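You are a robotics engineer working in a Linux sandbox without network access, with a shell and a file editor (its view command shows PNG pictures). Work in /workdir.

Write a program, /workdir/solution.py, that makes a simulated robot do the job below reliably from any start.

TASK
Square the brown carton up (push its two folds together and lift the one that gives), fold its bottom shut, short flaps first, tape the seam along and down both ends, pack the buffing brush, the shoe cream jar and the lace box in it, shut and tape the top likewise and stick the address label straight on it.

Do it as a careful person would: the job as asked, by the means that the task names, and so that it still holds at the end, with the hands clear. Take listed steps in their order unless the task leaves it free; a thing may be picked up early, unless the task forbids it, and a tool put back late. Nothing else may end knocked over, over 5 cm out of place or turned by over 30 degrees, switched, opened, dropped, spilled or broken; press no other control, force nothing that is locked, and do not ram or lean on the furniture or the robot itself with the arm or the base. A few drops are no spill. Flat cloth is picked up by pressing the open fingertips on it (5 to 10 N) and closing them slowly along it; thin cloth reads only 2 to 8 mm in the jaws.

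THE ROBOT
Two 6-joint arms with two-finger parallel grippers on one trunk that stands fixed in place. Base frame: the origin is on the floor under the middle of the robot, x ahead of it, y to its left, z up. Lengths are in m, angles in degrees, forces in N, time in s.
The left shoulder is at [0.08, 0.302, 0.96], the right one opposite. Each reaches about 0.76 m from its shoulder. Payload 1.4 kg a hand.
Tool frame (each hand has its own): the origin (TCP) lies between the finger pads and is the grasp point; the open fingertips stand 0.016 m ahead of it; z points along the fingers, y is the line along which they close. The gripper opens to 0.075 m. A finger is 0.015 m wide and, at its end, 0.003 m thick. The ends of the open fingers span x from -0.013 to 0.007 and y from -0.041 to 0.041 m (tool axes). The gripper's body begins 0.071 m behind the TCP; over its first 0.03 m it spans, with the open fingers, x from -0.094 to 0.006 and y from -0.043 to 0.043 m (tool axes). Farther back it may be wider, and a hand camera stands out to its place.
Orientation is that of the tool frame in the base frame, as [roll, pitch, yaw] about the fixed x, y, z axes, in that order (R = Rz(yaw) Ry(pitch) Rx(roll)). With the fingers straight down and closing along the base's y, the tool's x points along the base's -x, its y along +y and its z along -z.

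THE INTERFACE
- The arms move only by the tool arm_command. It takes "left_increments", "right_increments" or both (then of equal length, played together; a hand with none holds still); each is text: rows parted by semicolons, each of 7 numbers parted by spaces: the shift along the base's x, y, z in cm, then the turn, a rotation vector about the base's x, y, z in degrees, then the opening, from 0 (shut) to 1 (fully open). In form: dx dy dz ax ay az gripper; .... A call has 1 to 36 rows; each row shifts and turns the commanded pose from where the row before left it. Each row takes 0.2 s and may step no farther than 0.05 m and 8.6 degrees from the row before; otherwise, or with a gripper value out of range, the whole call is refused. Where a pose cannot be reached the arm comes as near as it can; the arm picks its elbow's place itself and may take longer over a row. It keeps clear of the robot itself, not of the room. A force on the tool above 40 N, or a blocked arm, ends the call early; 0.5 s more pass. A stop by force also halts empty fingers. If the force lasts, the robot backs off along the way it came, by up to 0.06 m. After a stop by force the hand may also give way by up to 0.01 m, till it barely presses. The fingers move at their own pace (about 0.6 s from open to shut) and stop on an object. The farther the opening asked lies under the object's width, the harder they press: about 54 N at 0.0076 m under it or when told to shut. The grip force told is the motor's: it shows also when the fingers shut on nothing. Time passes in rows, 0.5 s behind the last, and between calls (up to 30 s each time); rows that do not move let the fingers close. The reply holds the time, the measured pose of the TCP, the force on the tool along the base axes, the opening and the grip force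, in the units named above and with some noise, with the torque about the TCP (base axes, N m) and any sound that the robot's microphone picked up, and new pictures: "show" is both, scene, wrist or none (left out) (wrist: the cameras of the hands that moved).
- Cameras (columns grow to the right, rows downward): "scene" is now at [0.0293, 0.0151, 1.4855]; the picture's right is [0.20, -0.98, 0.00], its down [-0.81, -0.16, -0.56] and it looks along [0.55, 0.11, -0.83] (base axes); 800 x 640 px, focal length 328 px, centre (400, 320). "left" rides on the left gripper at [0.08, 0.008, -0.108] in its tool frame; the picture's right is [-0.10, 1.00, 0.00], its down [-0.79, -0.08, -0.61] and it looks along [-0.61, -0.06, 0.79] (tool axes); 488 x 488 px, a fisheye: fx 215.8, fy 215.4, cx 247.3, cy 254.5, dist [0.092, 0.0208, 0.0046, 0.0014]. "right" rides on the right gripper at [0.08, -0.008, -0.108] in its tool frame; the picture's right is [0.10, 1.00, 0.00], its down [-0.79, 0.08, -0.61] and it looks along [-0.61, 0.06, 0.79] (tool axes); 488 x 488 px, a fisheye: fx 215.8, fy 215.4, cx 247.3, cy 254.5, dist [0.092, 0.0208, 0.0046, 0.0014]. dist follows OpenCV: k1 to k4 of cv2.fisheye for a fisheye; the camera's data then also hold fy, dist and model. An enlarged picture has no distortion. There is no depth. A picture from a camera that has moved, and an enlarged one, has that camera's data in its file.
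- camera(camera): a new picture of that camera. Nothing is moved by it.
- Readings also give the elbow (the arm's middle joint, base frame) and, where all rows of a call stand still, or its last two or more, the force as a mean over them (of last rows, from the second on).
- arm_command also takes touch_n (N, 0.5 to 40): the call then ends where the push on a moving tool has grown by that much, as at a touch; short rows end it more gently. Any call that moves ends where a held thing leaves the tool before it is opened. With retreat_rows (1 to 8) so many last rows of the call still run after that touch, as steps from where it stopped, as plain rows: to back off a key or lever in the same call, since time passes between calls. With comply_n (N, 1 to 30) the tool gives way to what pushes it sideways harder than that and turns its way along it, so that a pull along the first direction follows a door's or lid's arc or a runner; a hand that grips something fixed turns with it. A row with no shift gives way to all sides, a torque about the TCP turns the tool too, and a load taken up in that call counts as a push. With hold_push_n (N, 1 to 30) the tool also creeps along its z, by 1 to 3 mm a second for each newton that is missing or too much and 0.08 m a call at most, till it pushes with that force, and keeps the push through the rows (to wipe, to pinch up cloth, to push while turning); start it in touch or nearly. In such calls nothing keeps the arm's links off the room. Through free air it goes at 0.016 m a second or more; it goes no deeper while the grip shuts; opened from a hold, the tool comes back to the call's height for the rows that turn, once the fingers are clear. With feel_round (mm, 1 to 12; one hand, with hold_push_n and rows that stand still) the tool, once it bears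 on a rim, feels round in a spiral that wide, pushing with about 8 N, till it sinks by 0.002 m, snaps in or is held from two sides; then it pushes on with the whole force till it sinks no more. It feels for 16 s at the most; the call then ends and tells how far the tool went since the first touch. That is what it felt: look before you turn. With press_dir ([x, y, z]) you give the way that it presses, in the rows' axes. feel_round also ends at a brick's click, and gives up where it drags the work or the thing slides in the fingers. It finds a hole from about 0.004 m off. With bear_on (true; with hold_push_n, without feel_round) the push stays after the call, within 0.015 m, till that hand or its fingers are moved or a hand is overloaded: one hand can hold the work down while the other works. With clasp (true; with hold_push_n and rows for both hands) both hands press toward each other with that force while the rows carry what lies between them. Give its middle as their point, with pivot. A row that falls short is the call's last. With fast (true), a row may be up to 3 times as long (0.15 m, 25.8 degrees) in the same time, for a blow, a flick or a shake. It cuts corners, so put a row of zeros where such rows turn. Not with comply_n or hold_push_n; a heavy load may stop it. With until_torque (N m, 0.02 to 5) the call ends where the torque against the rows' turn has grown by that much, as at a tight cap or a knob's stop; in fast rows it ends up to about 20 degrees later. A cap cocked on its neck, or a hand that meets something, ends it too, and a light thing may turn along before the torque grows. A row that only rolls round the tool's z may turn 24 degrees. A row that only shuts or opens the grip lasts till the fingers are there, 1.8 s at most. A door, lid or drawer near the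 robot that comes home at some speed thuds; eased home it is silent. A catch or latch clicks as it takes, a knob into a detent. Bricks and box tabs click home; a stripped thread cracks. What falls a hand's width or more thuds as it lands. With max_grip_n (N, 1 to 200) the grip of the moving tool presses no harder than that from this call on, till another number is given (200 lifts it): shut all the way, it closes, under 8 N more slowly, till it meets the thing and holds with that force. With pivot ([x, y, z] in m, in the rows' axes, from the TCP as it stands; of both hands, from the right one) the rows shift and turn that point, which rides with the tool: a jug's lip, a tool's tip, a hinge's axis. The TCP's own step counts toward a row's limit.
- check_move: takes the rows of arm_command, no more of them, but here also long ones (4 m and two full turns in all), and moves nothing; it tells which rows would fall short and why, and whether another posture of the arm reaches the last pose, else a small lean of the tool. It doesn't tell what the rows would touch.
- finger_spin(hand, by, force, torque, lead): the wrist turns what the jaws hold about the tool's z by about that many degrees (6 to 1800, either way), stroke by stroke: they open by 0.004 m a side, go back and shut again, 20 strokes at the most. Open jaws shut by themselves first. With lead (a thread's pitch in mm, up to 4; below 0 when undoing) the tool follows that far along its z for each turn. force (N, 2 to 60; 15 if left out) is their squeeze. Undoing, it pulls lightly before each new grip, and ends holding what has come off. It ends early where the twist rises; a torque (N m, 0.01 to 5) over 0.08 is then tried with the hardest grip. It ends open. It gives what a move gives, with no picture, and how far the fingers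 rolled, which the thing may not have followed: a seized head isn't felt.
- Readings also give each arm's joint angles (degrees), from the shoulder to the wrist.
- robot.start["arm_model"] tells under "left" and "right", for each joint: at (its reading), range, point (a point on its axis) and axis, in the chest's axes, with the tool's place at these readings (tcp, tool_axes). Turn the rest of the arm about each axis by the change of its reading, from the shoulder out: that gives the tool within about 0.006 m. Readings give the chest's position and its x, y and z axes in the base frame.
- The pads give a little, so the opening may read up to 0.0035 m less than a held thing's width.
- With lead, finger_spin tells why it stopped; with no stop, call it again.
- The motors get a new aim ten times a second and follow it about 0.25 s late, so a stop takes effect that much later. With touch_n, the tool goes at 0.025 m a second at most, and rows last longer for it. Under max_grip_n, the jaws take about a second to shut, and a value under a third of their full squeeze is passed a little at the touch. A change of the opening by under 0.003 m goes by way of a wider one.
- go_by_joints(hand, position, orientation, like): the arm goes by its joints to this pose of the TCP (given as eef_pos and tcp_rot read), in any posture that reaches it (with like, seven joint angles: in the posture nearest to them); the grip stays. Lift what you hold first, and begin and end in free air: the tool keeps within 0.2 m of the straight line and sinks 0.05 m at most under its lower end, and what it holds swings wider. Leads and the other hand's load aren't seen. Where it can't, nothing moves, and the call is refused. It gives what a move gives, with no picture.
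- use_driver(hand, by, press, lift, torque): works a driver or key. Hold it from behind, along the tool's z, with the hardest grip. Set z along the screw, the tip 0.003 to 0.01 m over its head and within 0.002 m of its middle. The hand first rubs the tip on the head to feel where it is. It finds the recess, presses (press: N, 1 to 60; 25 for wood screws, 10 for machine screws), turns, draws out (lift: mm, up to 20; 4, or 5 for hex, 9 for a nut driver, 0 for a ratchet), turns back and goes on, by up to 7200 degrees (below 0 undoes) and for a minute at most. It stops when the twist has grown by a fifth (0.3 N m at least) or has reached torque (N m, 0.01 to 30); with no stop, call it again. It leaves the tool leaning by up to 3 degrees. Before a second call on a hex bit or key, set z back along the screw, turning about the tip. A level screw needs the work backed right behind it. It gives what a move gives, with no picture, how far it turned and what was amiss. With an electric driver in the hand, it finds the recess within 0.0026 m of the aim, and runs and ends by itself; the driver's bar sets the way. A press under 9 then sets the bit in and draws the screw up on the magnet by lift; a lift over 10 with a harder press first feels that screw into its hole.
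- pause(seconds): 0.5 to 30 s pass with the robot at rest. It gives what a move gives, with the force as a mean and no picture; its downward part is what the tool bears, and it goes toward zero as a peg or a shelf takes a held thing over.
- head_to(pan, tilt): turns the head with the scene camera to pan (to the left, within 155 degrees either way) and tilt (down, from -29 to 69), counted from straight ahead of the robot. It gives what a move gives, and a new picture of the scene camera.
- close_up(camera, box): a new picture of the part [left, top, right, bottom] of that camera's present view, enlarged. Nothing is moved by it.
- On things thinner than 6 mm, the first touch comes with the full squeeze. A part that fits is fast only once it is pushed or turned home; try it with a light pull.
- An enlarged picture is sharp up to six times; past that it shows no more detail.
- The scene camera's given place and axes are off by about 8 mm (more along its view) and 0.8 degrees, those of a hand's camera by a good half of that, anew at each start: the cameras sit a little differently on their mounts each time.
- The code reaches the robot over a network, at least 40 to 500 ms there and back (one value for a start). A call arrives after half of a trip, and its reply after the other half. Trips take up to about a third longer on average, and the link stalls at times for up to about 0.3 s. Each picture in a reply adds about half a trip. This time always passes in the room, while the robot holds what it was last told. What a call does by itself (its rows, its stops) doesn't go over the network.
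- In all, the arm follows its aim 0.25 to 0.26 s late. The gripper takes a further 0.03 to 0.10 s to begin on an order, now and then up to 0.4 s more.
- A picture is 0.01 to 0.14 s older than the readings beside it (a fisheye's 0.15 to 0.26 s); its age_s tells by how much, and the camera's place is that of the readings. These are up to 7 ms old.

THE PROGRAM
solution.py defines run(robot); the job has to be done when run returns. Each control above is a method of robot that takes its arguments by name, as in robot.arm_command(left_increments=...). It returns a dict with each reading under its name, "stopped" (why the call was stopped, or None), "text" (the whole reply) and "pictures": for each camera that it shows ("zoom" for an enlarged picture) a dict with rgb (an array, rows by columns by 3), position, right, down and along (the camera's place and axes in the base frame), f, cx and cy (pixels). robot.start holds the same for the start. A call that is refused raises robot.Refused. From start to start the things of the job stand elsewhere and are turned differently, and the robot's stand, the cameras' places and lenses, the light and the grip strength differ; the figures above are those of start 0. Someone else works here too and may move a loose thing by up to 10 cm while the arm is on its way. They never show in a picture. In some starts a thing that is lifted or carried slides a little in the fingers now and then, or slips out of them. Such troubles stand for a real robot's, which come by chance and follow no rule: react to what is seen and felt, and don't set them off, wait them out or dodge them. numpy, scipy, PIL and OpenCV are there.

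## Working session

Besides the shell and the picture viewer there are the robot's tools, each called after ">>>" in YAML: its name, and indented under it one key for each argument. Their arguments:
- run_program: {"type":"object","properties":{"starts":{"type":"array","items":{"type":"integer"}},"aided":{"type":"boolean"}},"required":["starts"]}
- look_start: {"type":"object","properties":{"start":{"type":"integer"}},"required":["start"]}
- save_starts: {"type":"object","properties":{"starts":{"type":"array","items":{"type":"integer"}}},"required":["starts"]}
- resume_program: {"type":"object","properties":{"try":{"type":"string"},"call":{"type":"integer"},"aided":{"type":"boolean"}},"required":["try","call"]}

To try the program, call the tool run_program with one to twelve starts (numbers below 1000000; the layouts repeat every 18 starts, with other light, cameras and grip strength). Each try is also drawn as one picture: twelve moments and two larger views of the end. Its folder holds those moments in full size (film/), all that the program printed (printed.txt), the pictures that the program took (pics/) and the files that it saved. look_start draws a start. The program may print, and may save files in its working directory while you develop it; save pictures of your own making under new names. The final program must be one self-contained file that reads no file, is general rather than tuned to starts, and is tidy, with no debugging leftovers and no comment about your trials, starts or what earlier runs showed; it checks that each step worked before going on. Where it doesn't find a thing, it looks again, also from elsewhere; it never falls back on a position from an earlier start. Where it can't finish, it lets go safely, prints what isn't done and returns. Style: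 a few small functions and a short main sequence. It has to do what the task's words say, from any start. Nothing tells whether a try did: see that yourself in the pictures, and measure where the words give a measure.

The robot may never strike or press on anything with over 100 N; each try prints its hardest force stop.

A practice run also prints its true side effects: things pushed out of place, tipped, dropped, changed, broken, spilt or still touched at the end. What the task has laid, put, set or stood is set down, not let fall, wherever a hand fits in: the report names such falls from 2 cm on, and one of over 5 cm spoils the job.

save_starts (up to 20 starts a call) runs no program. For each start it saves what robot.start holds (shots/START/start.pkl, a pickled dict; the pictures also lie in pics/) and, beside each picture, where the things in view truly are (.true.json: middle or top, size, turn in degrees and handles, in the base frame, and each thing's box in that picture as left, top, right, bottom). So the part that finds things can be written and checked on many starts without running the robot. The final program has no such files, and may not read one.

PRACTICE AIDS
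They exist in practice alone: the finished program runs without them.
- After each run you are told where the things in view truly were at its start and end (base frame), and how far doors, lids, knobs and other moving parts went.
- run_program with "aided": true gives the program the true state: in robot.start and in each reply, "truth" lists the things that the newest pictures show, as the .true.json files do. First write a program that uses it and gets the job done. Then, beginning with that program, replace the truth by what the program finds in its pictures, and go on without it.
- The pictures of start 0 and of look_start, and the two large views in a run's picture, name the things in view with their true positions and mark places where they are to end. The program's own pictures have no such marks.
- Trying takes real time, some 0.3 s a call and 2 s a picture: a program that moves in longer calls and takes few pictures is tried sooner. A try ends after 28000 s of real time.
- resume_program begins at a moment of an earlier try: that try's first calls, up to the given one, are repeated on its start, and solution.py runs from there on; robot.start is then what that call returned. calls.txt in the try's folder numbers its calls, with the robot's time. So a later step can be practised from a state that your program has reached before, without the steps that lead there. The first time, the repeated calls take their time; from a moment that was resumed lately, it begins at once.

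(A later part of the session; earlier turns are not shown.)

```bash
cd /workdir; cat src/10_arms.py src/70_main.py; cat dev/res.sh dev/build.sh dev/hook.py
```

```text
# ---------------------------------------------------------------- the arms

LIMITS = np.array([[-148, 173], [-88, 118], [2, 175], [-88, 88], [2, 178], [-118, 118]], float)
STIFFNESS = vec(80, 80, 80, 10, 10, 10)             # of the motors, N m / rad
FLEX = vec(0, 0.05, 0.05, 0.6, 1.3, 1.3)            # give that the motors don't see, degrees / N m
MOST_GIVE = 0.108, 0.46                             # of a pushing arm: m at the tool, rad at a joint
FRICTION = vec(0.25, 0.55, 0.6, 0.45, 0.4, 0.33)    # how far a moving joint trails its aim
TCP, TIP = np.zeros(3), vec(-0.003, 0, 0.016)       # points in the tool frame
CAMERA, CHEST_CORNER = vec(0.08, 0, -0.108), vec(0.19, 0, 0.865)
OPENING = 0.075
READY = vec(-7, 3, 104, 73, 90, 0)                  # joint angles: over the table's near edge
ASIDE = vec(-78, 10, 96, 74, 90, 0)                 # joint angles: out of the head camera's view


def chain(hand, q):
    """Points on the six joints, their axes, and the tool's place and axes at the angles q."""
    s = SIDE[hand]
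    out = vec(cos(q[0]), -s * sin(q[0]), 0)
    side = vec(-out[1], out[0], 0)

    def leaning(degrees):
        return sin(degrees) * out + cos(degrees) * Z

    shoulder = vec(0.06, 0.3 * s, 0.96) + 0.02 * out
    elbow = shoulder + 0.264 * leaning(q[1])
    wrist = elbow + 0.245 * leaning(q[1] + q[2]) + 0.06 * leaning(q[1] + q[2] - 90)
    ahead, under = leaning(sum(q[1:4])), leaning(sum(q[1:4]) + 90)
    knuckle = wrist + 0.074 * ahead
    z = sin(q[4]) * ahead - s * cos(q[4]) * side
    R = frame(z, rot(z, -s * q[5]) @ under)
    points = np.array([shoulder - 0.02 * out, shoulder, elbow, wrist, knuckle, knuckle])
    axes = np.array([-s * Z, side, side, side, -s * under, -s * z])
    return points, axes, knuckle + R @ vec(0.044, 0, 0.1663), R


def tool_pose(hand, q):
    return chain(hand, q)[2:]


def jacobian(hand, q, at):
    """How far the tool's point `at` moves for each radian of each joint."""
    points, axes, p, R = chain(hand, q)
    return np.cross(axes, p + R @ at - points).T


def joints_for(hand, p, R):
    """The joint angles for a tool pose, or None if it is too far."""
    s = SIDE[hand]
    w = p - R @ vec(0.044, 0, 0.1663) - vec(0.06, 0.3 * s, 0.96)
    out = unit(vec(w[0], w[1], 0))
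    z = R[:, 2]
    dip = bearing((z @ out, -z[2]))
    swing = np.degrees(np.arcsin(np.clip(z @ vec(-out[1], out[0], 0), -1, 1)))
    r, h = w @ out - 0.02 - 0.074 * cos(dip), w[2] + 0.074 * sin(dip)
    upper, lower = 0.264, np.hypot(0.245, 0.06)
    c = (r * r + h * h - upper ** 2 - lower ** 2) / (2 * upper * lower)
    if abs(c) > 1:
        return None
    bend = np.degrees(np.arccos(c))
    shoulder = bearing((h, r)) - bearing((upper + lower * c, lower * sin(bend)))
    elbow = bend + bearing((0.245, 0.06))
    under = -sin(dip) * out - cos(dip) * Z
    roll = bearing((under @ R[:, 0], -under @ R[:, 1]))
    return vec(-s * bearing(w), shoulder, elbow, dip - shoulder - elbow + 90, 90 + s * swing,
               -s * roll)


def margin(hand, p, R, error=0):
    """The least room at a tool pose: for the joints in degrees, for the camera in 2 mm."""
    q = joints_for(hand, p, R)
    if q is None:
        return -99
    camera = p + R @ CAMERA
    x, _, z = camera - CHEST_CORNER
    gap = min(max(x, z), norm(camera - (0.08, 0.3 * SIDE[hand], 0.96)) - 0.095)
    return min(*(q - error - LIMITS[:, 0]), *(LIMITS[:, 1] - q + error), q[2] - 22, 500 * gap)


def hand_balls(hand, p, R, grip):
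    """Rows of x, y, z and radius that together fill a hand and its forearm."""
    half = grip * OPENING / 2
    balls = [(x, s * (half + y), z, r) for s in (1, -1) for x, y, z, r in (
        (-0.003, 0.002, 0.01, 0.006), (-0.03, 0.008, -0.025, 0.012),
        (-0.075, 0.016, -0.058, 0.014), (-0.006, 0.016, -0.058, 0.014))]
    balls += [(x, y, -0.086, 0.017) for x in (-0.08, -0.044, -0.008) for y in (-0.028, 0.028)]
    balls += [(-0.044, 0, -0.125, 0.035), (-0.044, 0, -0.166, 0.045), (*CAMERA, 0.02)]
    balls = np.array(balls)
    balls[:, :3] = p + balls[:, :3] @ R.T
    (_, _, elbow, wrist, knuckle, _), axes = chain(hand, joints_for(hand, p, R))[:2]
    motor = knuckle + 0.08 * SIDE[hand] * axes[4]
    return np.vstack([balls, (*motor, 0.045), (*wrist, 0.045), (*mix(wrist, elbow, 0.3), 0.04)])


def distance(points, place, blocks):
    """How far each point is from blocks that stand at a place; below zero inside of them."""
    own = place.own(points)
    beyond = np.array([np.maximum(b.min(0) - own, own - b.max(0)) for b in blocks])
    return (norm(np.maximum(beyond, 0)) + np.minimum(beyond.max(-1), 0)).min(0)


def clearance(balls, places):
    """The least gap between balls and the things that stand at these places."""
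    return min(((distance(balls[:, :3], place, thing.bulk) - balls[:, 3]).min()
                for thing, place in places.items()), default=1)


def to(p=None, R=None, grip=None, push=None, at=None, finger=None):
    """A waypoint: the tool's point `at` (on one finger, if named) goes to p and pushes so hard.

    Whatever is left out stays as it was.
    """
    given = dict(p=p, R=R, grip=grip, push=push, at=at, finger=finger)
    return {key: value for key, value in given.items() if value is not None}


class Arm:
    """One soft arm: where it truly is, and what to tell it so that it gets and pushes somewhere."""

    def __init__(self, hand, reply):
        self.hand = hand
        self.error = np.zeros(9)            # of the readings: six joint angles and a shift
        self.bend = np.zeros(6)
        self.at, self.finger, self.load = TCP, 0, None
        self.grip = 0 if reply[hand + '_grip_force'] > 5 else reply[hand + '_finger_gap'] / OPENING
        self.read(reply)
        self.reset()

    def read(self, reply):
        turned = Rotation.from_euler('xyz', reply[self.hand + '_tcp_rot'], degrees=True)
        self.reading = np.array(reply[self.hand + '_eef_pos']), turned.as_matrix()
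        q = joints_for(self.hand, *self.reading)
        self.read_q = np.delete(reply[self.hand + '_joint angles'], 2) if q is None else q
        self.true_q = self.read_q + self.error[:6] + self.bend
        self.true_p, self.true_R = self.pose(self.true_q)
        self.gap = reply[self.hand + '_finger_gap']

    def pose(self, q):
        p, R = tool_pose(self.hand, q)
        return p + self.error[6:], R

    def rest(self):
        """Takes the place where the arm is as its aim."""
        self.p, self.R, self.q = self.now(), self.true_R, self.true_q
        self.push, self.bias, self.way = np.zeros(3), np.zeros(6), np.zeros(6)

    def reset(self):
        """Takes the place where the arm is as its last command, too."""
        self.told = self.reading
        self.rest()

    def point(self):
        return self.at + Y * self.finger * self.grip * OPENING / 2

    def now(self):
        return self.true_p + self.true_R @ self.point()

    def lag(self):
        return self.p - self.now()

    def use(self, at=None, finger=None):
        """Makes another point of the tool the one that is steered."""
        old = self.point()
        if at is not None:
            self.at, self.finger = at, 0
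        if finger is not None:
            self.finger = finger
        self.p = self.p + self.R @ (self.point() - old)

    def solve(self, p, R):
        q = joints_for(self.hand, p - R @ self.point() - self.error[6:], R)
        require(q is not None, f'the {self.hand} arm cannot reach so far')
        return q

    def stiffness(self):
        J = jacobian(self.hand, self.q, self.point())
        return np.linalg.inv(J @ (J / STIFFNESS).T)

    def command(self):
        """The pose and opening to ask for, allowing for friction, load and the push."""
        q = self.solve(self.p, self.R)
        self.way = np.where(abs(q - self.q) > 0.03, np.sign(q - self.q), self.way)
        self.q = q
        torque = jacobian(self.hand, q, self.point()).T @ self.push
        give = torque / STIFFNESS
        torque /= max(1, *vec(norm(jacobian(self.hand, q, TCP) @ give), abs(give).max()) / MOST_GIVE)
        if self.load is not None:
            weight, centre = self.load
            torque += jacobian(self.hand, q, centre)[2] * weight
        self.bend = -FLEX * torque
        asked = (q - self.error[:6] - self.bend + self.bias + self.way * FRICTION
                 + np.degrees(torque / STIFFNESS))
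        asked = np.clip(asked, LIMITS[:, 0] + 0.3, LIMITS[:, 1] - 0.3)
        return (*tool_pose(self.hand, asked), min(self.grip, 1))

    def correct(self):
        """Shifts the command by what the joints have fallen short."""
        short = self.q - self.true_q
        reverses = (abs(short) > 0.12) & (short * self.way < 0)
        self.bias = self.bias + 0.8 * short + 0.6 * reverses * self.way * FRICTION
        self.way = np.where(reverses, -self.way, self.way)
        return self.command()


class Bot:
    """Both arms and the cameras."""

    def __init__(self, robot, places):
        self.robot, self.places = robot, places
        self.reply = robot.pause(seconds=0.5)
        self.arms = {hand: Arm(hand, self.reply) for hand in SIDE}
        self.left, self.right = self.arms.values()
        self.mounts = {camera: np.zeros(6) for camera in ('scene', *SIDE)}
        self.overview = None

    def go(self, left=None, right=None, speed=0.2, spin=50, **options):
        """Takes one or both hands through a waypoint or a list of them, in step."""
        paths = {hand: [path] if isinstance(path, dict) else path
                 for hand, path in zip(SIDE, (left, right)) if path is not None}
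        rows = {hand: [] for hand in paths}
        for i in range(max(map(len, paths.values()))):
            legs = {hand: self.leg(hand, path[i] if i < len(path) else {})
                    for hand, path in paths.items()}
            count = max(max(norm(new.p - old.p) / (0.2 * speed),
                            norm(turn_between(old.R, new.R)) / (0.2 * spin),
                            norm(new.push - old.push) / 3,
                            6 * abs((new.grip - old.grip) * self.arms[hand].finger))
                        for hand, (old, new) in legs.items())
            for t, hand in product(np.linspace(0, 1, int(count) + 2)[1:], legs):
                arm, (old, new) = self.arms[hand], legs[hand]
                arm.R = from_rotvec(turn_between(old.R, new.R) * t) @ old.R
                arm.p, arm.grip = mix(old.p, new.p, t), mix(old.grip, new.grip, t)
                arm.push = mix(old.push, new.push, t)
                rows[hand].append(arm.command())
        self.send(rows, **options)

    def leg(self, hand, waypoint):
        arm = self.arms[hand]
        arm.use(waypoint.get('at'), waypoint.get('finger'))
        old = Aim(arm.p, arm.R, arm.grip, arm.push)
        return old, old._replace(**{key: waypoint[key] for key in Aim._fields if key in waypoint})

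    def move(self, hand, *path, **options):
        self.go(**{hand: list(path)}, **options)

    def together(self, pose, *steps, **options):
        """Takes both hands through the waypoints that pose(hand, *step) gives."""
        self.go(*([pose(hand, *step) for step in steps] for hand in SIDE), **options)

    def travel(self, left=None, right=None):
        """Takes free hands to a waypoint, or to joint angles, by turning each joint evenly."""
        legs = {}
        for arm, goal in zip(self.arms.values(), (left, right)):
            if isinstance(goal, dict):
                arm.use(goal.get('at'), goal.get('finger'))
                arm.grip = goal.get('grip', arm.grip)
                goal = arm.solve(goal['p'], goal['R'])
            if goal is not None:
                legs[arm] = arm.q, goal
        count = int(max(abs(end - start).max() for start, end in legs.values()) / 11) + 2
        rows = {arm.hand: [] for arm in legs}
        for arm, (start, end) in legs.items():
            for p, arm.R in self.hopping(arm, np.linspace(start, end, count)):
                arm.p, arm.push = p + arm.R @ arm.point(), FREE
                rows[arm.hand].append(arm.command())
        self.send(rows)

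    def hopping(self, arm, postures):
        """The tool's poses after the first, raised where the arm would come too near a thing."""
        poses = [arm.pose(q) for q in postures]
        balls = [hand_balls(arm.hand, *tool_pose(arm.hand, q), arm.grip) for q in postures]
        gaps = [clearance(some, self.places) for some in balls]
        enough = min(0.02, gaps[0], gaps[-1])
        rises = vec(*(next((up for up in np.arange(0, 0.07, 0.01) if gap >= enough
                            or clearance(some + (0, 0, up, 0), self.places) >= enough), 0)
                      for some, gap in zip(balls, gaps)))
        steps = np.arange(len(poses))
        rises = (rises - 0.015 * abs(steps - steps[:, None])).max(1)
        return [(p + Z * rise, R) for (p, R), rise in zip(poses, rises)][1:] + poses[-1:]

    def settle(self, *hands, tries=1, within=0.0012):
        """Brings hands nearer to their aims, unless they are so far off that they must be held up."""
        for _ in range(tries):
            rows = {hand: [self.arms[hand].correct()] for hand in hands or SIDE
                    if within < norm(self.arms[hand].lag()) < 0.018}
            if rows:
                self.send(rows)

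    def send(self, rows, **options):
        lines = {hand: [] for hand in rows}
        for commands in zip(*rows.values()):
            steps = [np.r_[100 * (p - self.arms[hand].told[0]),
                           turn_between(self.arms[hand].told[1], R)]
                     for hand, (p, R, _) in zip(rows, commands)]
            parts = 1 + int(max(max(norm(step[:3]) / 4.9, norm(step[3:]) / 8.5) for step in steps))
            for hand, step, (p, R, grip) in zip(rows, steps, commands):
                lines[hand] += [' '.join(f'{x:.4f}' for x in (*step / parts, grip))] * parts
                self.arms[hand].told = p, R
        for i in range(0, len(lines[hand]), 36):
            texts = {hand + '_increments': ';'.join(lines[hand][i:i + 36]) for hand in lines}
            self.take(self.robot.arm_command(**texts, **options))

    def take(self, reply):
        self.reply = reply
        for arm in self.arms.values():
            arm.read(reply)
        if reply['stopped'] or 'out of reach' in reply['text']:
            for arm in self.arms.values():
                arm.reset()
            raise Failed(reply['stopped'] or 'a pose was out of reach')

    def pause(self, seconds):
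        self.take(self.robot.pause(seconds=seconds))

    def heard(self, sound):
        lines = self.reply['text'].split('\n')
        return any(line.startswith('heard') and sound in line for line in lines)

    def view(self, picture, camera):
        if camera == 'scene':
            return View(picture).mounted(self.mounts[camera])
        arm = self.arms[camera]
        view = View(picture).carried(arm.reading, (arm.true_p, arm.true_R))
        return view.mounted(self.mounts[camera])

    def look(self, point, radius):
        """An enlarged picture of a place, from the head."""
        width, height = self.overview.size
        half = np.clip(self.overview.f * radius / norm(point - self.overview.position), 54, 300)
        half = vec(half * width / height, half)
        middle = np.clip(self.overview.project(point), half, vec(width, height) - half)
        box = [int(x) for x in (*(middle - half), *(middle + half))]
        return self.view(self.robot.close_up(camera='scene', box=box)['pictures']['zoom'], 'scene')

    def look_from(self, hand):
        return self.view(self.robot.camera(camera=hand)['pictures'][hand], hand)


Aim = namedtuple('Aim', 'p R grip push')
FREE = np.zeros(3)



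# ---------------------------------------------------------------- the whole job

def park_gun(job):
    move_gun(job, job.gun_stand)


def straighten(job):
    slide(job, job.turning_spot)


def put_gun_back(job):
    home = job.homes[GUN]
    slide(job, job.turning_spot._replace(y=max(job.turning_spot.y, home.y + 0.24)))
    move_gun(job, home)


def shutting(end):
    """The steps that fold and tape one end of the carton."""
    return [*((f'fold the {hand} short flap of the {end}', step, hand)
              for step in (crease_short_flap, set_short_flap) for hand in SIDE),
            (f'fold the long flaps of the {end}', bring_to_taping),
            (f'tape the {end}', seal)]


STEPS = [('look over the table', survey),
         ('make room on the right', make_room, JAR),
         ('lay the tape gun ready', park_gun),
         *(('make room on the left', make_room, thing) for thing in (BRUSH, LACES)),
         ('square the carton up', square_up),
         ('stand it bottom up', tip_over, 1),
         *shutting('bottom'),
         ('turn it straight', straighten),
         ('lay it on its side', tip_over, 2),
         ('stand it upright', tip_over, 3),
         *((f'pack the {thing.name}', pack, thing) for thing in (BRUSH, JAR, LACES)),
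         *shutting('top'),
         ('stick the label on', stick_label),
         ('put the tape gun back', put_gun_back)]


def back_off(job, hand):
    """Takes the push off a hand, frees it of what it pinches or has lost, and draws it back."""
    bot, arm = job.bot, job.bot.arms[hand]
    arm.use(TCP)
    arm.rest()
    lost(job, hand)
    if hand not in job.held:
        bot.move(hand, to(grip=max(arm.grip, 0.4)), max_grip_n=200)
    bot.move(hand, to(np.minimum(arm.p - arm.R[:, 2] * 0.04 + Z * 0.02, 1)), speed=0.08)
    if hand not in job.held:
        arm.reset()


def set_back(job, hand):
    if hand in job.held:
        thing, grasp = job.held[hand]
        job.bot.travel(**{hand: holding(grasp, job.places[thing], HOVER)})
        put(job, hand, job.places[thing])


def retire(job, hand):
    job.bot.travel(**{hand: READY})
    job.bot.arms[hand].reset()


def let_go(job):
    """Brings the hands clear and empty from wherever a step has broken off."""
    for move, hand in product((back_off, set_back, retire), ('right', 'left')):
        with suppress(Failed, job.bot.robot.Refused):
            move(job, hand)


@contextmanager
def tolerance(job):
    """Ends what is being done at a failure, with the hands let go."""
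    try:
        yield
    except (Failed, job.bot.robot.Refused) as failure:
        print(f'Trouble: {failure}.')
        let_go(job)


def carry_out(job, step, *details):
    """Tries a step a few times. Tells whether it worked."""
    for _ in range(4):
        with tolerance(job):
            step(job, *details)
            return True
    return False


def run(robot):
    job = Job(robot)
    for number, (_, *step) in enumerate(STEPS):
        if not carry_out(job, *step):
            print('Not done:', '; '.join(dict.fromkeys(name for name, *_ in STEPS[number:])))
            return
    print('The carton is packed, taped and labelled.')
#!/bin/bash
# res.sh "RUN:STEP RUN:STEP" [STOP] [extra]: build a solution that resumes before that step; prints the calls
cd /workdir; python3 - "$@" <<'P'
import sys,pickle,zlib,base64
B=[]
for a in sys.argv[1].split():
    r,i=a.split(':'); b=open('runs/%s/state%02d.pkl'%(r,int(i)),'rb').read(); print(r,'call',pickle.loads(b)['calls']); B.append(base64.b64encode(zlib.compress(b)))
open('/tmp/res.py','w').write('RESUME=%r\nSTOP=%s\n'%(B,sys.argv[2] if len(sys.argv)>2 else None))
P
dev/build.sh dev/hook.py /tmp/res.py $3
#!/bin/bash
# build.sh [extra files]: src/*.py plus extras
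cd /workdir; cat src/*.py "$@" > solution.py; python3 -m py_compile solution.py && python3 -m pyflakes solution.py 2>/dev/null | grep -v redefinition; true

# ---- practice only
import pickle,time,traceback,base64,zlib,copy
np.set_printoptions(precision=4,suppress=True,linewidth=200)
TRUTH={}; FRESH={}; NOW=dict(t=0,calls=0); _log=open('log.txt','w'); T0=time.time(); RESUME=None; STOP=None
def log(*a): print('[%d t%.0f]'%(NOW['calls'],NOW['t']),*a,file=_log,flush=True)
class Spy:
    def __init__(s,robot): s._r=robot; s.start=robot.start; s.Refused=robot.Refused; s.note(robot.start)
    def note(s,r):
        if r.get('truth'):
            FRESH.clear()
            for t in r['truth']: FRESH[t['name'].replace('brown carton ','')]=t
            TRUTH.update(FRESH)
    def __getattr__(s,name):
        def call(**kw):
            r=getattr(s._r,name)(**kw); NOW['calls']+=1; NOW['t']=r.get('t',NOW['t']); s.note(r)
            extra=[l for l in r['text'].split('\n') if not l.startswith(('t:','left_','right_','chest','head pan','left joints','right joints','stops so far','heard: rip'))]
            if extra and name in('arm_command','pause'): log('  >>',str(extra)[:260])
            return r
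        return call
def mm(v): return ' '.join('%.0f'%(x*1e3) for x in v)
def pl(p): return 'None' if p is None else '(%.0f %.0f %.0f)'%(p[0]*1e3,p[1]*1e3,p[2])
def rep(bot,tag=''): log(tag,' | '.join('%s %s lag %s'%(h[0],mm(a.now()),mm(a.lag())) for h,a in bot.arms.items()))
def true_of(thing):
    t=FRESH.get({'tape gun':'red tape gun'}.get(thing.name,thing.name))
    return '' if not t else 'true %s z%.0f tilt %s'%(pl((*t['centre'][:2],t['yaw'])),t['centre'][2]*1e3,t['tilt'])
def true_carton():
    c=FRESH.get('brown carton'); s=''
    if c:
        yaw=wrap(c['yaw']+90,180); p=vec(*c['centre']); up=c['tilt'] in range(80,100)
        if up: p=p+rot(Z,yaw)@X*0.0765*(1 if p[2]>0.83 else -1)
        s='true %s z%.0f tilt %s '%(pl((*p[:2],yaw)),p[2]*1e3,c['tilt'])
    return s+' '.join('%s:%.0f'%(''.join(w[0] for w in k.replace('back','K').replace(' flap','').split()),t['now']) for k,t in sorted(FRESH.items()) if 'now' in t and (abs(t['now'])>2 or k=='back wall'))
def after(owner,name,f):
    old=owner[name] if isinstance(owner,dict) else getattr(owner,name)
    def new(*a,**k):
        r=old(*a,**k); f(r,*a,**k); return r
    owner.__setitem__(name,new) if isinstance(owner,dict) else setattr(owner,name,new)
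G=globals()
def _located(r,s,thing,around=None):
    log('  locate',thing.name,'wrist' if s.view.fisheye else '',pl(r),r and '%.2f %.2f'%tuple(s.share(c,[r.placed(p) for p in thing.parts]) for c in(thing.colour,'table')),true_of(thing))
after(Sight,'locate',_located)
after(Job,'see_carton',lambda r,j,*a,**k: log('  carton',pl(j.carton),r[1].round(),'%.2f %.3f'%tuple(r[0].share(c,j.carton_parts((*j.carton[:3],*r[1]))) for c in('carton','table')),'spill %.2f'%r[0].spill('carton',j.carton_parts((*j.carton[:3],*r[1]))),true_carton()))
after(Taper,'roll',lambda r,t,q,n,press=0,**k: log('    roll %.0f %.0f e%.0f N%.1f at'%(q[0]*1e3,q[1]*1e3,q[2],press),mm(t.job.carton.own(t.arm.now())),'steer',(t.steer@t.job.carton.axes).round(1),'rips',t.rips,'RIP'*t.bot.heard('rip')))
def _gun(r,t,*a,**k):
    lid=t.job.carton
    g=None if a else FRESH.get('red tape gun'); s=''
    if g:
        c=TRUTH['brown carton']; yaw=wrap(c['yaw']+90,180); p=vec(*c['centre']); p=p+rot(Z,yaw)@X*0.0765*(1 if p[2]>0.83 else -1); tl=Place(p[0],p[1],yaw,lid.z)
        Gm=t.arm.true_R@t.hold.T; hd=vec(*g['handles'][0])-g['centre']; w=np.cross(unit(Gm@vec(-0.097,-0.018,0)),unit(hd)); s='true '+mm(tl.own(g['centre']+from_rotvec(np.degrees(w))@Gm@(ROLLER-Z*0.029)))+' tilt %s'%(np.degrees(w)@Gm).round(1)
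    log('  gun' if not a else '  touched',mm(TAPING.R@t.arm.at+TAPING.p-ROLLER),'pitch %.1f'%turn_between(t.hold,TAPING.R)[1],'now',mm(lid.own(t.arm.now())),s)
after(Taper,'see_gun',_gun); after(Taper,'touch',_gun)
after(G,'pick',lambda r,j,thing,*a: log('  picked',thing.name,'gap',j.bot.arms[r.hand].gap))
after(G,'put',lambda r,j,h,p: log('  put',pl(p)))
after(G,'take_label',lambda r,j: log('  label dip',r,j.bot.left.gap))
import sys
def _caller():
    f=sys._getframe(2)
    while f.f_code.co_name in('go','move','together','travel','settle','new','send','_sent'): f=f.f_back
    return '%s:%d'%(f.f_code.co_name,f.f_lineno)
def _off(a):
    d=norm(a.told[0]-a.reading[0]); return ' off %.0f/%.0f'%(d*1e3,norm(turn_between(a.told[1],a.reading[1]))) if d>0.07 else ''
def peek(b,tag):
    if TRUTH: b.robot.camera(camera='scene'); log('  peek',tag,true_carton(),' '.join(true_of(t) for t in (BRUSH,JAR,LACES,LABEL) if tag=='pack'))
def _together(r,b,pose,*steps,**k):
    if len(steps)==10: peek(b,'turned')
after(Bot,'together',_together)
after(G,'crack',lambda r,b,a: peek(b,'crack'))
after(G,'lower',lambda r,j,t: peek(j.bot,'pack'))
def _sent(r,b,rows,**k): log('      .',_caller(),' | '.join('%s %s lag %s g%.0f%s'%(h[0],mm(b.arms[h].now()),mm(b.arms[h].lag()),b.arms[h].gap*1e3,_off(b.arms[h])) for h in rows))
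after(Bot,'send',_sent)
_cmd=Arm.command
def _command(a):
    r=_cmd(a); q=joints_for(a.hand,*r[:2]); over=q is not None and min(*(q-LIMITS[:,0]),*(LIMITS[:,1]-q))<0.31
    if over and not getattr(a,'over',0): log('  !! limit',a.hand,q.round(),mm(a.p))
    a.over=over; return r
Arm.command=_command
def dump(job,i):
    b=job.bot; keep=b.robot,b.reply,b.overview; b.robot=None; b.reply={k:v for k,v in b.reply.items() if k!='pictures'}
    ov=b.overview and ({**b.overview.picture,'rgb':None},b.overview.size)
    st=dict(i=i,calls=NOW['calls'],job={k:v for k,v in vars(job).items() if k not in('bot','places','held','homes')},places={t.name:p for t,p in job.places.items()},homes={t.name:p for t,p in job.homes.items()},arms={h:vars(a) for h,a in b.arms.items()},mounts=b.mounts,ov=ov,reply=b.reply)
    def plain(x): return ('P',*x) if isinstance(x,Place) else {k:plain(v) for k,v in x.items()} if isinstance(x,dict) else x
    pickle.dump(plain(st),open('state%02d.pkl'%i,'wb')); b.robot,b.reply,b.overview=keep
def restore(robot,blob):
    def rich(x): return Place(*x[1:]) if isinstance(x,tuple) and len(x)==5 and isinstance(x[0],str) else {k:rich(v) for k,v in x.items()} if isinstance(x,dict) else x
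    st=min((rich(pickle.loads(zlib.decompress(base64.b64decode(b)))) for b in blob),key=lambda st:abs(st['reply']['t']-robot.start['t'])+norm(vec(*st['reply']['left_eef_pos'])-robot.start['left_eef_pos'])*100); NOW['calls']=st['calls']; job=Job(robot); b=job.bot; vars(job).update(st['job'])
    job.places.update({t:st['places'][t.name] for t in(FLAT,GUN,JAR,BRUSH,LACES,LABEL) if t.name in st['places']})
    job.homes={t:st['homes'][t.name] for t in(GUN,JAR,BRUSH,LACES) if t.name in st.get('homes',{})}
    for h,a in b.arms.items(): vars(a).update(st['arms'][h])
    b.mounts=st['mounts']; b.overview=View({**st['ov'][0],'rgb':np.zeros((*st['ov'][1][::-1],3),np.uint8)}); return job,st['i']
_Finit=Failed.__init__
def _failed(e,*a):
    _Finit(e,*a); log('FAILED',str(a)[:150],[(f.name,f.lineno) for f in traceback.extract_stack()[-7:-1] if f.name not in('require','new','take','send')])
Failed.__init__=_failed
_letgo=let_go
def let_go(job):
    rep(job.bot); job.bot.robot.camera(camera='scene'); log(true_carton()); _letgo(job)
def run(robot):
    robot=Spy(robot); job,first=restore(robot,RESUME) if RESUME else (Job(robot),0)
    for i,(name,*step) in list(enumerate(STEPS))[first:STOP]:
        if i: dump(job,i)
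        log('==',i,name,'real %.0f'%(time.time()-T0))
        try: ok=carry_out(job,*step)
        except Exception: log('CRASH',traceback.format_exc()[-700:]); ok=False
        if not ok: print('GAVE UP',i,name); log('GAVE UP'); return
    if job.carton: job.sight(job.carton.at(),0.2)
    log('DONE',true_carton(),true_of(LABEL),'real %.0f'%(time.time()-T0)); print('DONE')
```

```bash
cd /workdir; cat src/40_job.py
```

```text
# ---------------------------------------------------------------- the state of the job

HOLDING_FOLD = rot(X, -28) @ DOWN       # the left tool's axes in the flat carton's


class Job:
    """The robot, and what it knows of the table and the things on it."""

    def __init__(self, robot):
        self.places, self.homes, self.held = {}, {}, {}
        self.bot = Bot(robot, self.places)
        self.blue = None
        self.front = self.right_edge = self.left_edge = None
        self.gun_stand = self.flat_spot = self.turning_spot = self.packing_spot = None
        self.carton = None          # at the height of its upper hinges, if it stands
        self.turns = 0              # how many quarter turns it has been tipped
        self.folds = [0, 0, 0, 0]
        self.fold_height = 0.0105   # where to push against the flat carton

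    def sight(self, point, radius):
        return Sight(self.bot.look(point, radius), self.blue)

    def free_hands(self):
        return [hand for hand, arm in self.bot.arms.items()
                if hand not in self.held and not arm.push.any()]

    def whole_table(self):
        """A sight of all the table, with the free hands out of the way."""
        free = self.free_hands()
        for posture in (READY, ASIDE):
            self.bot.travel(**{hand: posture for hand in free})
        sight = self.sight(vec(0.45, 0, TABLE), 0.62)
        self.bot.travel(**{hand: READY for hand in free})
        return sight

    def seen_from(self, hand, thing, around=None):
        with suppress(Failed):
            return Sight(self.bot.look_from(hand)).locate(thing, around)
        return None

    def find(self, thing, last=None):
        """Looks for a thing where it was, then all over the table, and then from the hands."""
        last = last or self.places.get(thing)
        place = last and self.sight(last.at(), 0.25).locate(thing, last)
        place = place or self.whole_table().locate(thing)
        for hand in self.free_hands():
            place = place or self.seen_from(hand, thing)
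        require(place, f'the {thing.name} is not to be found')
        self.places[thing] = place
        return place

    def carton_parts(self, x):
        if self.turns % 2:
            parts = standing(self.carton.z, *x[3:])
        else:
            parts = lying(SHUT_END if self.turns else OPEN_END, x[3])
        return [Place(*x[:3]).placed(part) for part in parts]

    def see_carton(self):
        """Finds the carton anew. Gives the sight, and how far it leans or its flaps are folded."""
        sprung = [[*np.minimum(self.folds[:2], SPRUNG), *self.folds[2:]]] * (max(self.folds) == 90)
        guesses = {0: ([0], [-45], [-80]), 2: ([0],)}.get(self.turns, [*sprung, self.folds])
        starts = [(*self.carton[:2], self.carton.yaw + turn, *angles)
                  for angles in guesses for turn in (0, -25, 25)]
        steps = (0.012, 0.012, 4, *(4 * (vec(*guesses[0]) < 60)))
        spread = (0.1, 0.1, 30, *((6,) * 4 if self.turns % 2 else (40,)))
        for radius in (0.2, 0.32):
            sight = self.sight(self.carton._replace(z=0.09).at(), radius)
            x = sight.fit('carton', self.carton_parts, starts, steps, spread)
            parts = self.carton_parts(x)
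            if (sight.share('carton', parts) > 0.35 and sight.share('table', parts) < 0.05
                    and sight.spill('carton', parts) < 0.25 and self.carton.near(Place(*x[:3]), 0.15, 60)):
                self.carton = Place(*x[:3], self.carton.z)
                return sight, x[3:]
        raise Failed('the carton does not look as it should')

    def ease(self, hand, waypoints, but=None):
        """The least room at the waypoints: for the joints in degrees, for the hand in 2 mm."""
        least, others = 30, {thing: at for thing, at in self.places.items() if thing is not but}
        for w in waypoints:
            p = w['p'] - w['R'] @ w.get('at', TCP)
            least = min(least, margin(hand, p, w['R'], self.bot.arms[hand].error[:6]))
            if least > 0:
                balls = hand_balls(hand, p, w['R'], w.get('grip', 1))
                gap = min(clearance(balls, others), *(balls[:, 2] - balls[:, 3] - TABLE + 0.015))
                least = min(least, np.logaddexp(0, 500 * gap))
        return least


def survey(job):
    """Calibrates the robot and finds all things."""
    job.places.clear()
    bot = job.bot = Bot(job.bot.robot, job.places)
    points = calibrate(bot)
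    job.blue = table_blue(bot.overview)
    flat = job.sight(vec(0.45, 0, TABLE), 0.45).locate(FLAT)
    require(flat, 'the flat carton is not to be found')
    own = flat.own(points) - Z * FLAT.bulk[0][:, 2].max()
    on_flat = (abs(own) < (0.12, 0.18, 0.025)).all(1)
    if on_flat.sum() > 10:
        rise = -np.median(own[on_flat, 2])
        correct(bot, dict(scene=np.r_[bot.overview.axes[2] * rise, 0, 0, 0],
                          **{hand: np.r_[np.zeros(14), rise] for hand in SIDE}))
    sight = job.sight(vec(0.45, 0, TABLE), 0.62)
    job.front, job.right_edge, job.left_edge = sight.table_edges()
    for thing in (FLAT, GUN, JAR, BRUSH, LACES, LABEL):
        job.find(thing, sight.locate(thing))
    plan(job)
    bot.travel(READY, READY)


def plan(job):
    """Picks the spots where the gun waits, the carton is squared up and it is turned over."""
    x = max(0.36, job.front + 0.10)
    job.gun_stand = Place(0.495, max(job.right_edge + 0.075, -0.48), -105)
    job.turning_spot = Place(x, -0.045, -3)
    job.packing_spot = Place(max(0.36, job.front + 0.06), -0.045, -3)

    def gap(flat):
        p = flat.at(-0.01, 0.21, 0.002) - flat.axes @ HOLDING_FOLD @ TIP
        edge = [(*flat.at(along, 0.185), 0) for along in np.linspace(-0.127, 0.127, 9)]
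        balls = np.vstack([hand_balls('left', p, flat.axes @ HOLDING_FOLD, 0), edge])
        return min(clearance(balls, {LABEL: job.places[LABEL]}), 0.012)

    spots = product((0, 4, 8, 12), (-0.05, -0.065, -0.08, -0.095), (0.375, 0.36))
    job.flat_spot = max((Place(max(x, ahead), max(y, job.gun_stand.y + 0.385), yaw)
                         for yaw, y, ahead in spots), key=gap)


# ---------------------------------------------------------------- picking and placing

# The tool's place and axes in the thing's axes, the thing's width there, its weight and the squeeze.
Grasp = namedtuple('Grasp', 'hand p R width weight squeeze')
HOVER = 0.095


def holding(grasp, place, up=0, grip=None):
    return to(place.placed(grasp.p) + Z * up, place.axes @ grasp.R, grip, at=TCP)


def opened(grasp, room=0.026):
    return min((grasp.width + room) / OPENING, 1)


def easiest(job, thing, grasps, *places):
    """The grasp that leaves most room at these places, and how much."""
    rated = [(job.ease(g.hand, [holding(g, place, up, opened(g)) for place in places
                                for up in (0, HOVER)], but=thing), g) for g in grasps]
    return max(rated, key=lambda pair: min(pair[0], 12))[::-1]


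def look_down(job, hand, thing):
    """Where the camera of the hand that hovers over a thing sees it, if it does."""
    job.bot.settle(hand)
    job.bot.pause(0.5)
    return job.seen_from(hand, thing, job.places[thing])


def hover(job, thing, grasps, goals):
    """Brings an open hand over a thing that may be moved meanwhile. Gives the grasp and the place."""
    bot, confirmed = job.bot, False
    for _ in range(5):
        expected = job.places[thing]
        grasp, ease = easiest(job, thing, grasps, expected, *goals)
        require(ease > 0.1, f'the {thing.name} is out of reach')
        bot.travel(**{grasp.hand: holding(grasp, expected, HOVER, opened(grasp))})
        bot.move(grasp.hand, holding(grasp, expected, 0.06))
        place = look_down(job, grasp.hand, thing) or (confirmed and expected)
        if place:
            place = place._replace(yaw=expected.yaw + wrap(place.yaw - expected.yaw, thing.period))
            job.places[thing] = place
            if place.near(expected, 0.015, 10):
                return grasp, place
        bot.move(grasp.hand, holding(grasp, expected, HOVER))
        confirmed = not place and norm(job.find(thing).at() - expected.at()) < 0.015
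    raise Failed(f'the {thing.name} does not stay where it is')


def take(job, thing, grasp, place):
    """Closes the hovering hand on a thing and lifts it."""
    bot, hand, arm = job.bot, grasp.hand, job.bot.arms[grasp.hand]
    bot.move(hand, holding(grasp, place, 0.045), holding(grasp, place), speed=0.08)
    bot.settle(hand)
    require(norm(arm.lag()) < 0.012, f'the hand cannot reach down to the {thing.name}')
    bot.move(hand, to(grip=0), max_grip_n=grasp.squeeze)
    bot.pause(0.6)
    require(abs(arm.gap - grasp.width) < 0.006, f'the {thing.name} is not between the fingers')
    job.homes.setdefault(thing, place)
    job.held[hand] = thing, grasp
    arm.load = grasp.weight, grasp.R.T @ (vec(0.02 * (thing is GUN), 0, 0.025) - grasp.p)
    bot.move(hand, holding(grasp, place, HOVER), speed=0.1)
    check_hold(job, hand)


def pick(job, thing, grasps, *goals):
    """Takes a thing up from the table, by a grasp that also suits the places where it is to go."""
    for _ in range(4):
        grasp, place = hover(job, thing, grasps, goals)
        try:
            take(job, thing, grasp, place)
            return grasp
        except Failed as failure:
            print(f'Trouble: {failure}.')
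            job.held.pop(grasp.hand, None)
            job.bot.arms[grasp.hand].load = None
            job.bot.arms[grasp.hand].rest()
            job.bot.move(grasp.hand, to(grip=opened(grasp)), max_grip_n=200)
            job.bot.move(grasp.hand, holding(grasp, place, HOVER))
            if 'reach' in str(failure):
                grasps = [other for other in grasps if other is not grasp] or grasps
    raise Failed(f'the {thing.name} cannot be picked up')


def check_hold(job, hand):
    thing, grasp = job.held[hand]
    require(job.bot.arms[hand].gap > grasp.width / 2, f'the {thing.name} has slipped out')


def lost(job, hand):
    """The thing that has slipped out of the hand, if one has. It is taken to lie under the hand."""
    arm = job.bot.arms[hand]
    if hand in job.held:
        job.bot.pause(1)
        if arm.gap < job.held[hand][1].width / 2:
            thing, arm.load = job.held.pop(hand)[0], None
            job.places[thing] = Place(*arm.true_p[:2], job.places[thing].yaw)
            return thing
    return None


def release(job, hand, room):
    grasp = job.held.pop(hand)[1]
    job.bot.arms[hand].load = None
    job.bot.move(hand, to(grip=opened(grasp, room), push=FREE))
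    job.bot.move(hand, to(), max_grip_n=200)


def put(job, hand, place):
    """Sets the held thing down on the table."""
    bot, (thing, grasp) = job.bot, job.held[hand]
    bot.move(hand, holding(grasp, place, HOVER), holding(grasp, place, 0.02))
    bot.settle(hand)
    check_hold(job, hand)
    bot.arms[hand].load = None
    bot.move(hand, holding(grasp, place, -0.002), speed=0.04, max_grip_n=20)
    job.places[thing] = place
    release(job, hand, 0.026)
    bot.move(hand, holding(grasp, place, HOVER), speed=0.12)


def shift(job, thing, grasps, goal):
    put(job, pick(job, thing, grasps, goal).hand, goal)


def gun_grasp(way, tilt):
    """On the gun's handle, with the hand's camera towards the roll (1) or away from it (-1)."""
    return Grasp('right', vec(-0.047, -0.018, 0.027), frame(vec(sin(tilt), 0, -cos(tilt)), X * way),
                 0.022, 3.5, 200)


CARRYING, TAPING = [gun_grasp(-1, tilt) for tilt in (15, 30, 40)], gun_grasp(1, 10)


def slanted(hand, pitch, roll=0):
    """Tool axes that point down and close across the carton, leaning away from its walls."""
    return rot(Y, -roll) @ rot(X, -SIDE[hand] * pitch) @ frame(-Z, Y * SIDE[hand])


# Where the hand lets go in the carton, how it leans, and where and how wide it holds the thing.
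Berth = namedtuple('Berth', 'hand x y pitch roll along height width')
BERTHS = {BRUSH: Berth('left', 0.043, 0, 0, 22, 0, 0.021, 0.042),
          JAR: Berth('right', -0.012, 0.022, 12, 0, 0, 0.024, 0.05),
          LACES: Berth('left', -0.012, -0.035, 20, 0, 0.023, 0.021, 0.045)}


def grasps_of(thing, any_way=False):
    """The grasps that suit packing a thing, or all that will do for moving it."""
    b = BERTHS[thing]
    turns, alongs = (range(0, 360, 20), [0]) if thing is JAR else ((90, 270), (0, 0.03, -0.03))
    styles = product((0, 20, -20, 40, -40), alongs) if any_way else [(b.pitch, b.along)]
    return [Grasp(b.hand, rot(Z, turn) @ vec(0, along, b.height),
                  rot(Z, turn) @ slanted(b.hand, pitch), b.width, 0.7, 20)
            for pitch, along in styles for turn in turns]


def room_for(job, thing, spots):
    """How far a thing at each spot is from the work, the table's edges and the other things."""
    gun, stand = job.places[GUN], job.gun_stand
    holds = (CARRYING[0], stand), (TAPING, stand), (easiest(job, GUN, CARRYING, gun)[0], gun)
    balls = np.vstack([hand_balls('right', at.placed(grasp.p), at.axes @ grasp.R, opened(grasp))
                       for grasp, at in holds if margin('right', at.placed(grasp.p), at.axes @ grasp.R) > 0])

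    def room(spot):
        outline = spot.placed(thing.bulk[0])
        x, y = outline[:, :2].T
        gaps = [abs(y) - 0.29, distance(outline, stand, GUN.bulk), clearance(balls, {thing: spot})]
        if spot != job.places[thing]:
            gaps += [x - job.front, y - job.right_edge, job.left_edge - y]
            gaps += [distance(outline, at, other.bulk) for other, at in job.places.items()
                     if other is not thing]
        return min(map(np.min, gaps)) - 0.01

    return [room(spot) for spot in spots]


def handy(job, thing):
    return easiest(job, thing, grasps_of(thing), job.places[thing])[1] > 2


def set_aside(job, thing):
    """Moves a thing to the nearest spot that is out of the way and suits packing it."""
    here, grasps = job.places[thing], grasps_of(thing, any_way=True)
    eases = [easiest(job, thing, [grasp], here)[1] for grasp in grasps]
    best = [grasp for grasp, ease in zip(grasps, eases) if ease >= min(max(eases), 6)]
    turns = (0,) if thing is JAR else (-60, -30, 0, 30, 60, 90)
    spots = [Place(x, y * SIDE[BERTHS[thing].hand], here.yaw + turn) for x, y, turn in product(
        np.arange(0.25, 0.6, 0.015), np.arange(0.33, 0.64, 0.015), turns)]
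    rooms = room_for(job, thing, spots)
    order = np.minimum(rooms, 0.025) - [0.05 * norm(spot.at() - here.at()) for spot in spots]
    for i in np.argsort(-order):
        if rooms[i] > -0.008 and all(easiest(job, thing, some, spots[i])[1] > 6
                                     for some in (grasps_of(thing), best)):
            return shift(job, thing, grasps, spots[i])
    raise Failed(f'there is no free spot for the {thing.name}')


def make_room(job, thing):
    if room_for(job, thing, [job.places[thing]])[0] < 0 or not handy(job, thing):
        set_aside(job, thing)


def move_gun(job, goal):
    shift(job, GUN, CARRYING, goal)
    job.bot.travel(right=READY)
    require(job.find(GUN).near(goal, 0.025, 12), 'the tape gun is not where it was put')


def in_carton(job, hand, x, y, z, pitch, roll, grip=None, at=TCP):
    carton = job.carton._replace(z=z)
    return to(carton.at(x, y), carton.axes @ slanted(hand, pitch, roll), grip, at=at)


def lower(job, thing):
    """Brings the held thing down to its berth, or to beside it if something is in the way."""
    bot, b = job.bot, BERTHS[thing]
    floor = 0.0077 + b.height + 0.004 * (b.roll > 0)
    for x in b.x - vec(0, 0.008, 0.016):
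        bot.move(b.hand, in_carton(job, b.hand, x, b.y, floor + 0.04, b.pitch, b.roll), speed=0.08)
        bot.settle(b.hand)
        bot.move(b.hand, in_carton(job, b.hand, x, b.y, floor - 0.003, b.pitch, b.roll), speed=0.04)
        short = -bot.arms[b.hand].lag()[2]
        if short < 0.015:
            break
    require(short < 0.035, f'the {thing.name} does not get down to the floor')


def push_brush_back(job):
    """Makes room for the other things by pushing the brush against the far wall."""
    job.bot.go(to(job.bot.left.p + Z * 0.04), speed=0.1)
    job.bot.go([in_carton(job, 'left', x, -0.015, z, 9, 10, 0, TIP) for x, z in (
        (0.01, 0.07), (0, 0.055), (0, 0.026), (0.033, 0.026), (0.02, 0.03), (0.02, 0.07))], speed=0.06)


def pack(job, thing):
    """Lays a thing on the floor of the upright carton."""
    bot, b = job.bot, BERTHS[thing]
    hand, arm = b.hand, bot.arms[b.hand]
    if thing not in job.places:
        return
    if not handy(job, thing):
        set_aside(job, thing)
    pick(job, thing, grasps_of(thing))
    job.see_carton()
    way = [in_carton(job, hand, -0.01, 0, 0.225, b.pitch + 18, 22),
           in_carton(job, hand, 0.4 * b.x, 0.5 * b.y, 0.16, b.pitch + 6, 10 + 0.3 * b.roll),
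           in_carton(job, hand, 0.8 * b.x, b.y, 0.11, b.pitch, 0.7 * b.roll)]
    beside = to(vec(0.36, 0.24 * SIDE[hand], 0.97), way[0]['R'])
    bot.travel(**{hand: beside})
    bot.move(hand, way[0])
    try:
        bot.settle(hand)
        check_hold(job, hand)
        bot.move(hand, *way[1:], speed=0.08)
        lower(job, thing)
        del job.places[thing]
        release(job, hand, 0.008)
        if thing is BRUSH:
            push_brush_back(job)
    finally:
        if lost(job, hand):
            del job.places[thing]
        above = [waypoint for waypoint in way if waypoint['p'][2] > arm.true_p[2]]
        bot.move(hand, to(arm.p + Z * 0.02), *above[::-1], beside, speed=0.1)
    bot.travel(**{hand: READY})
```

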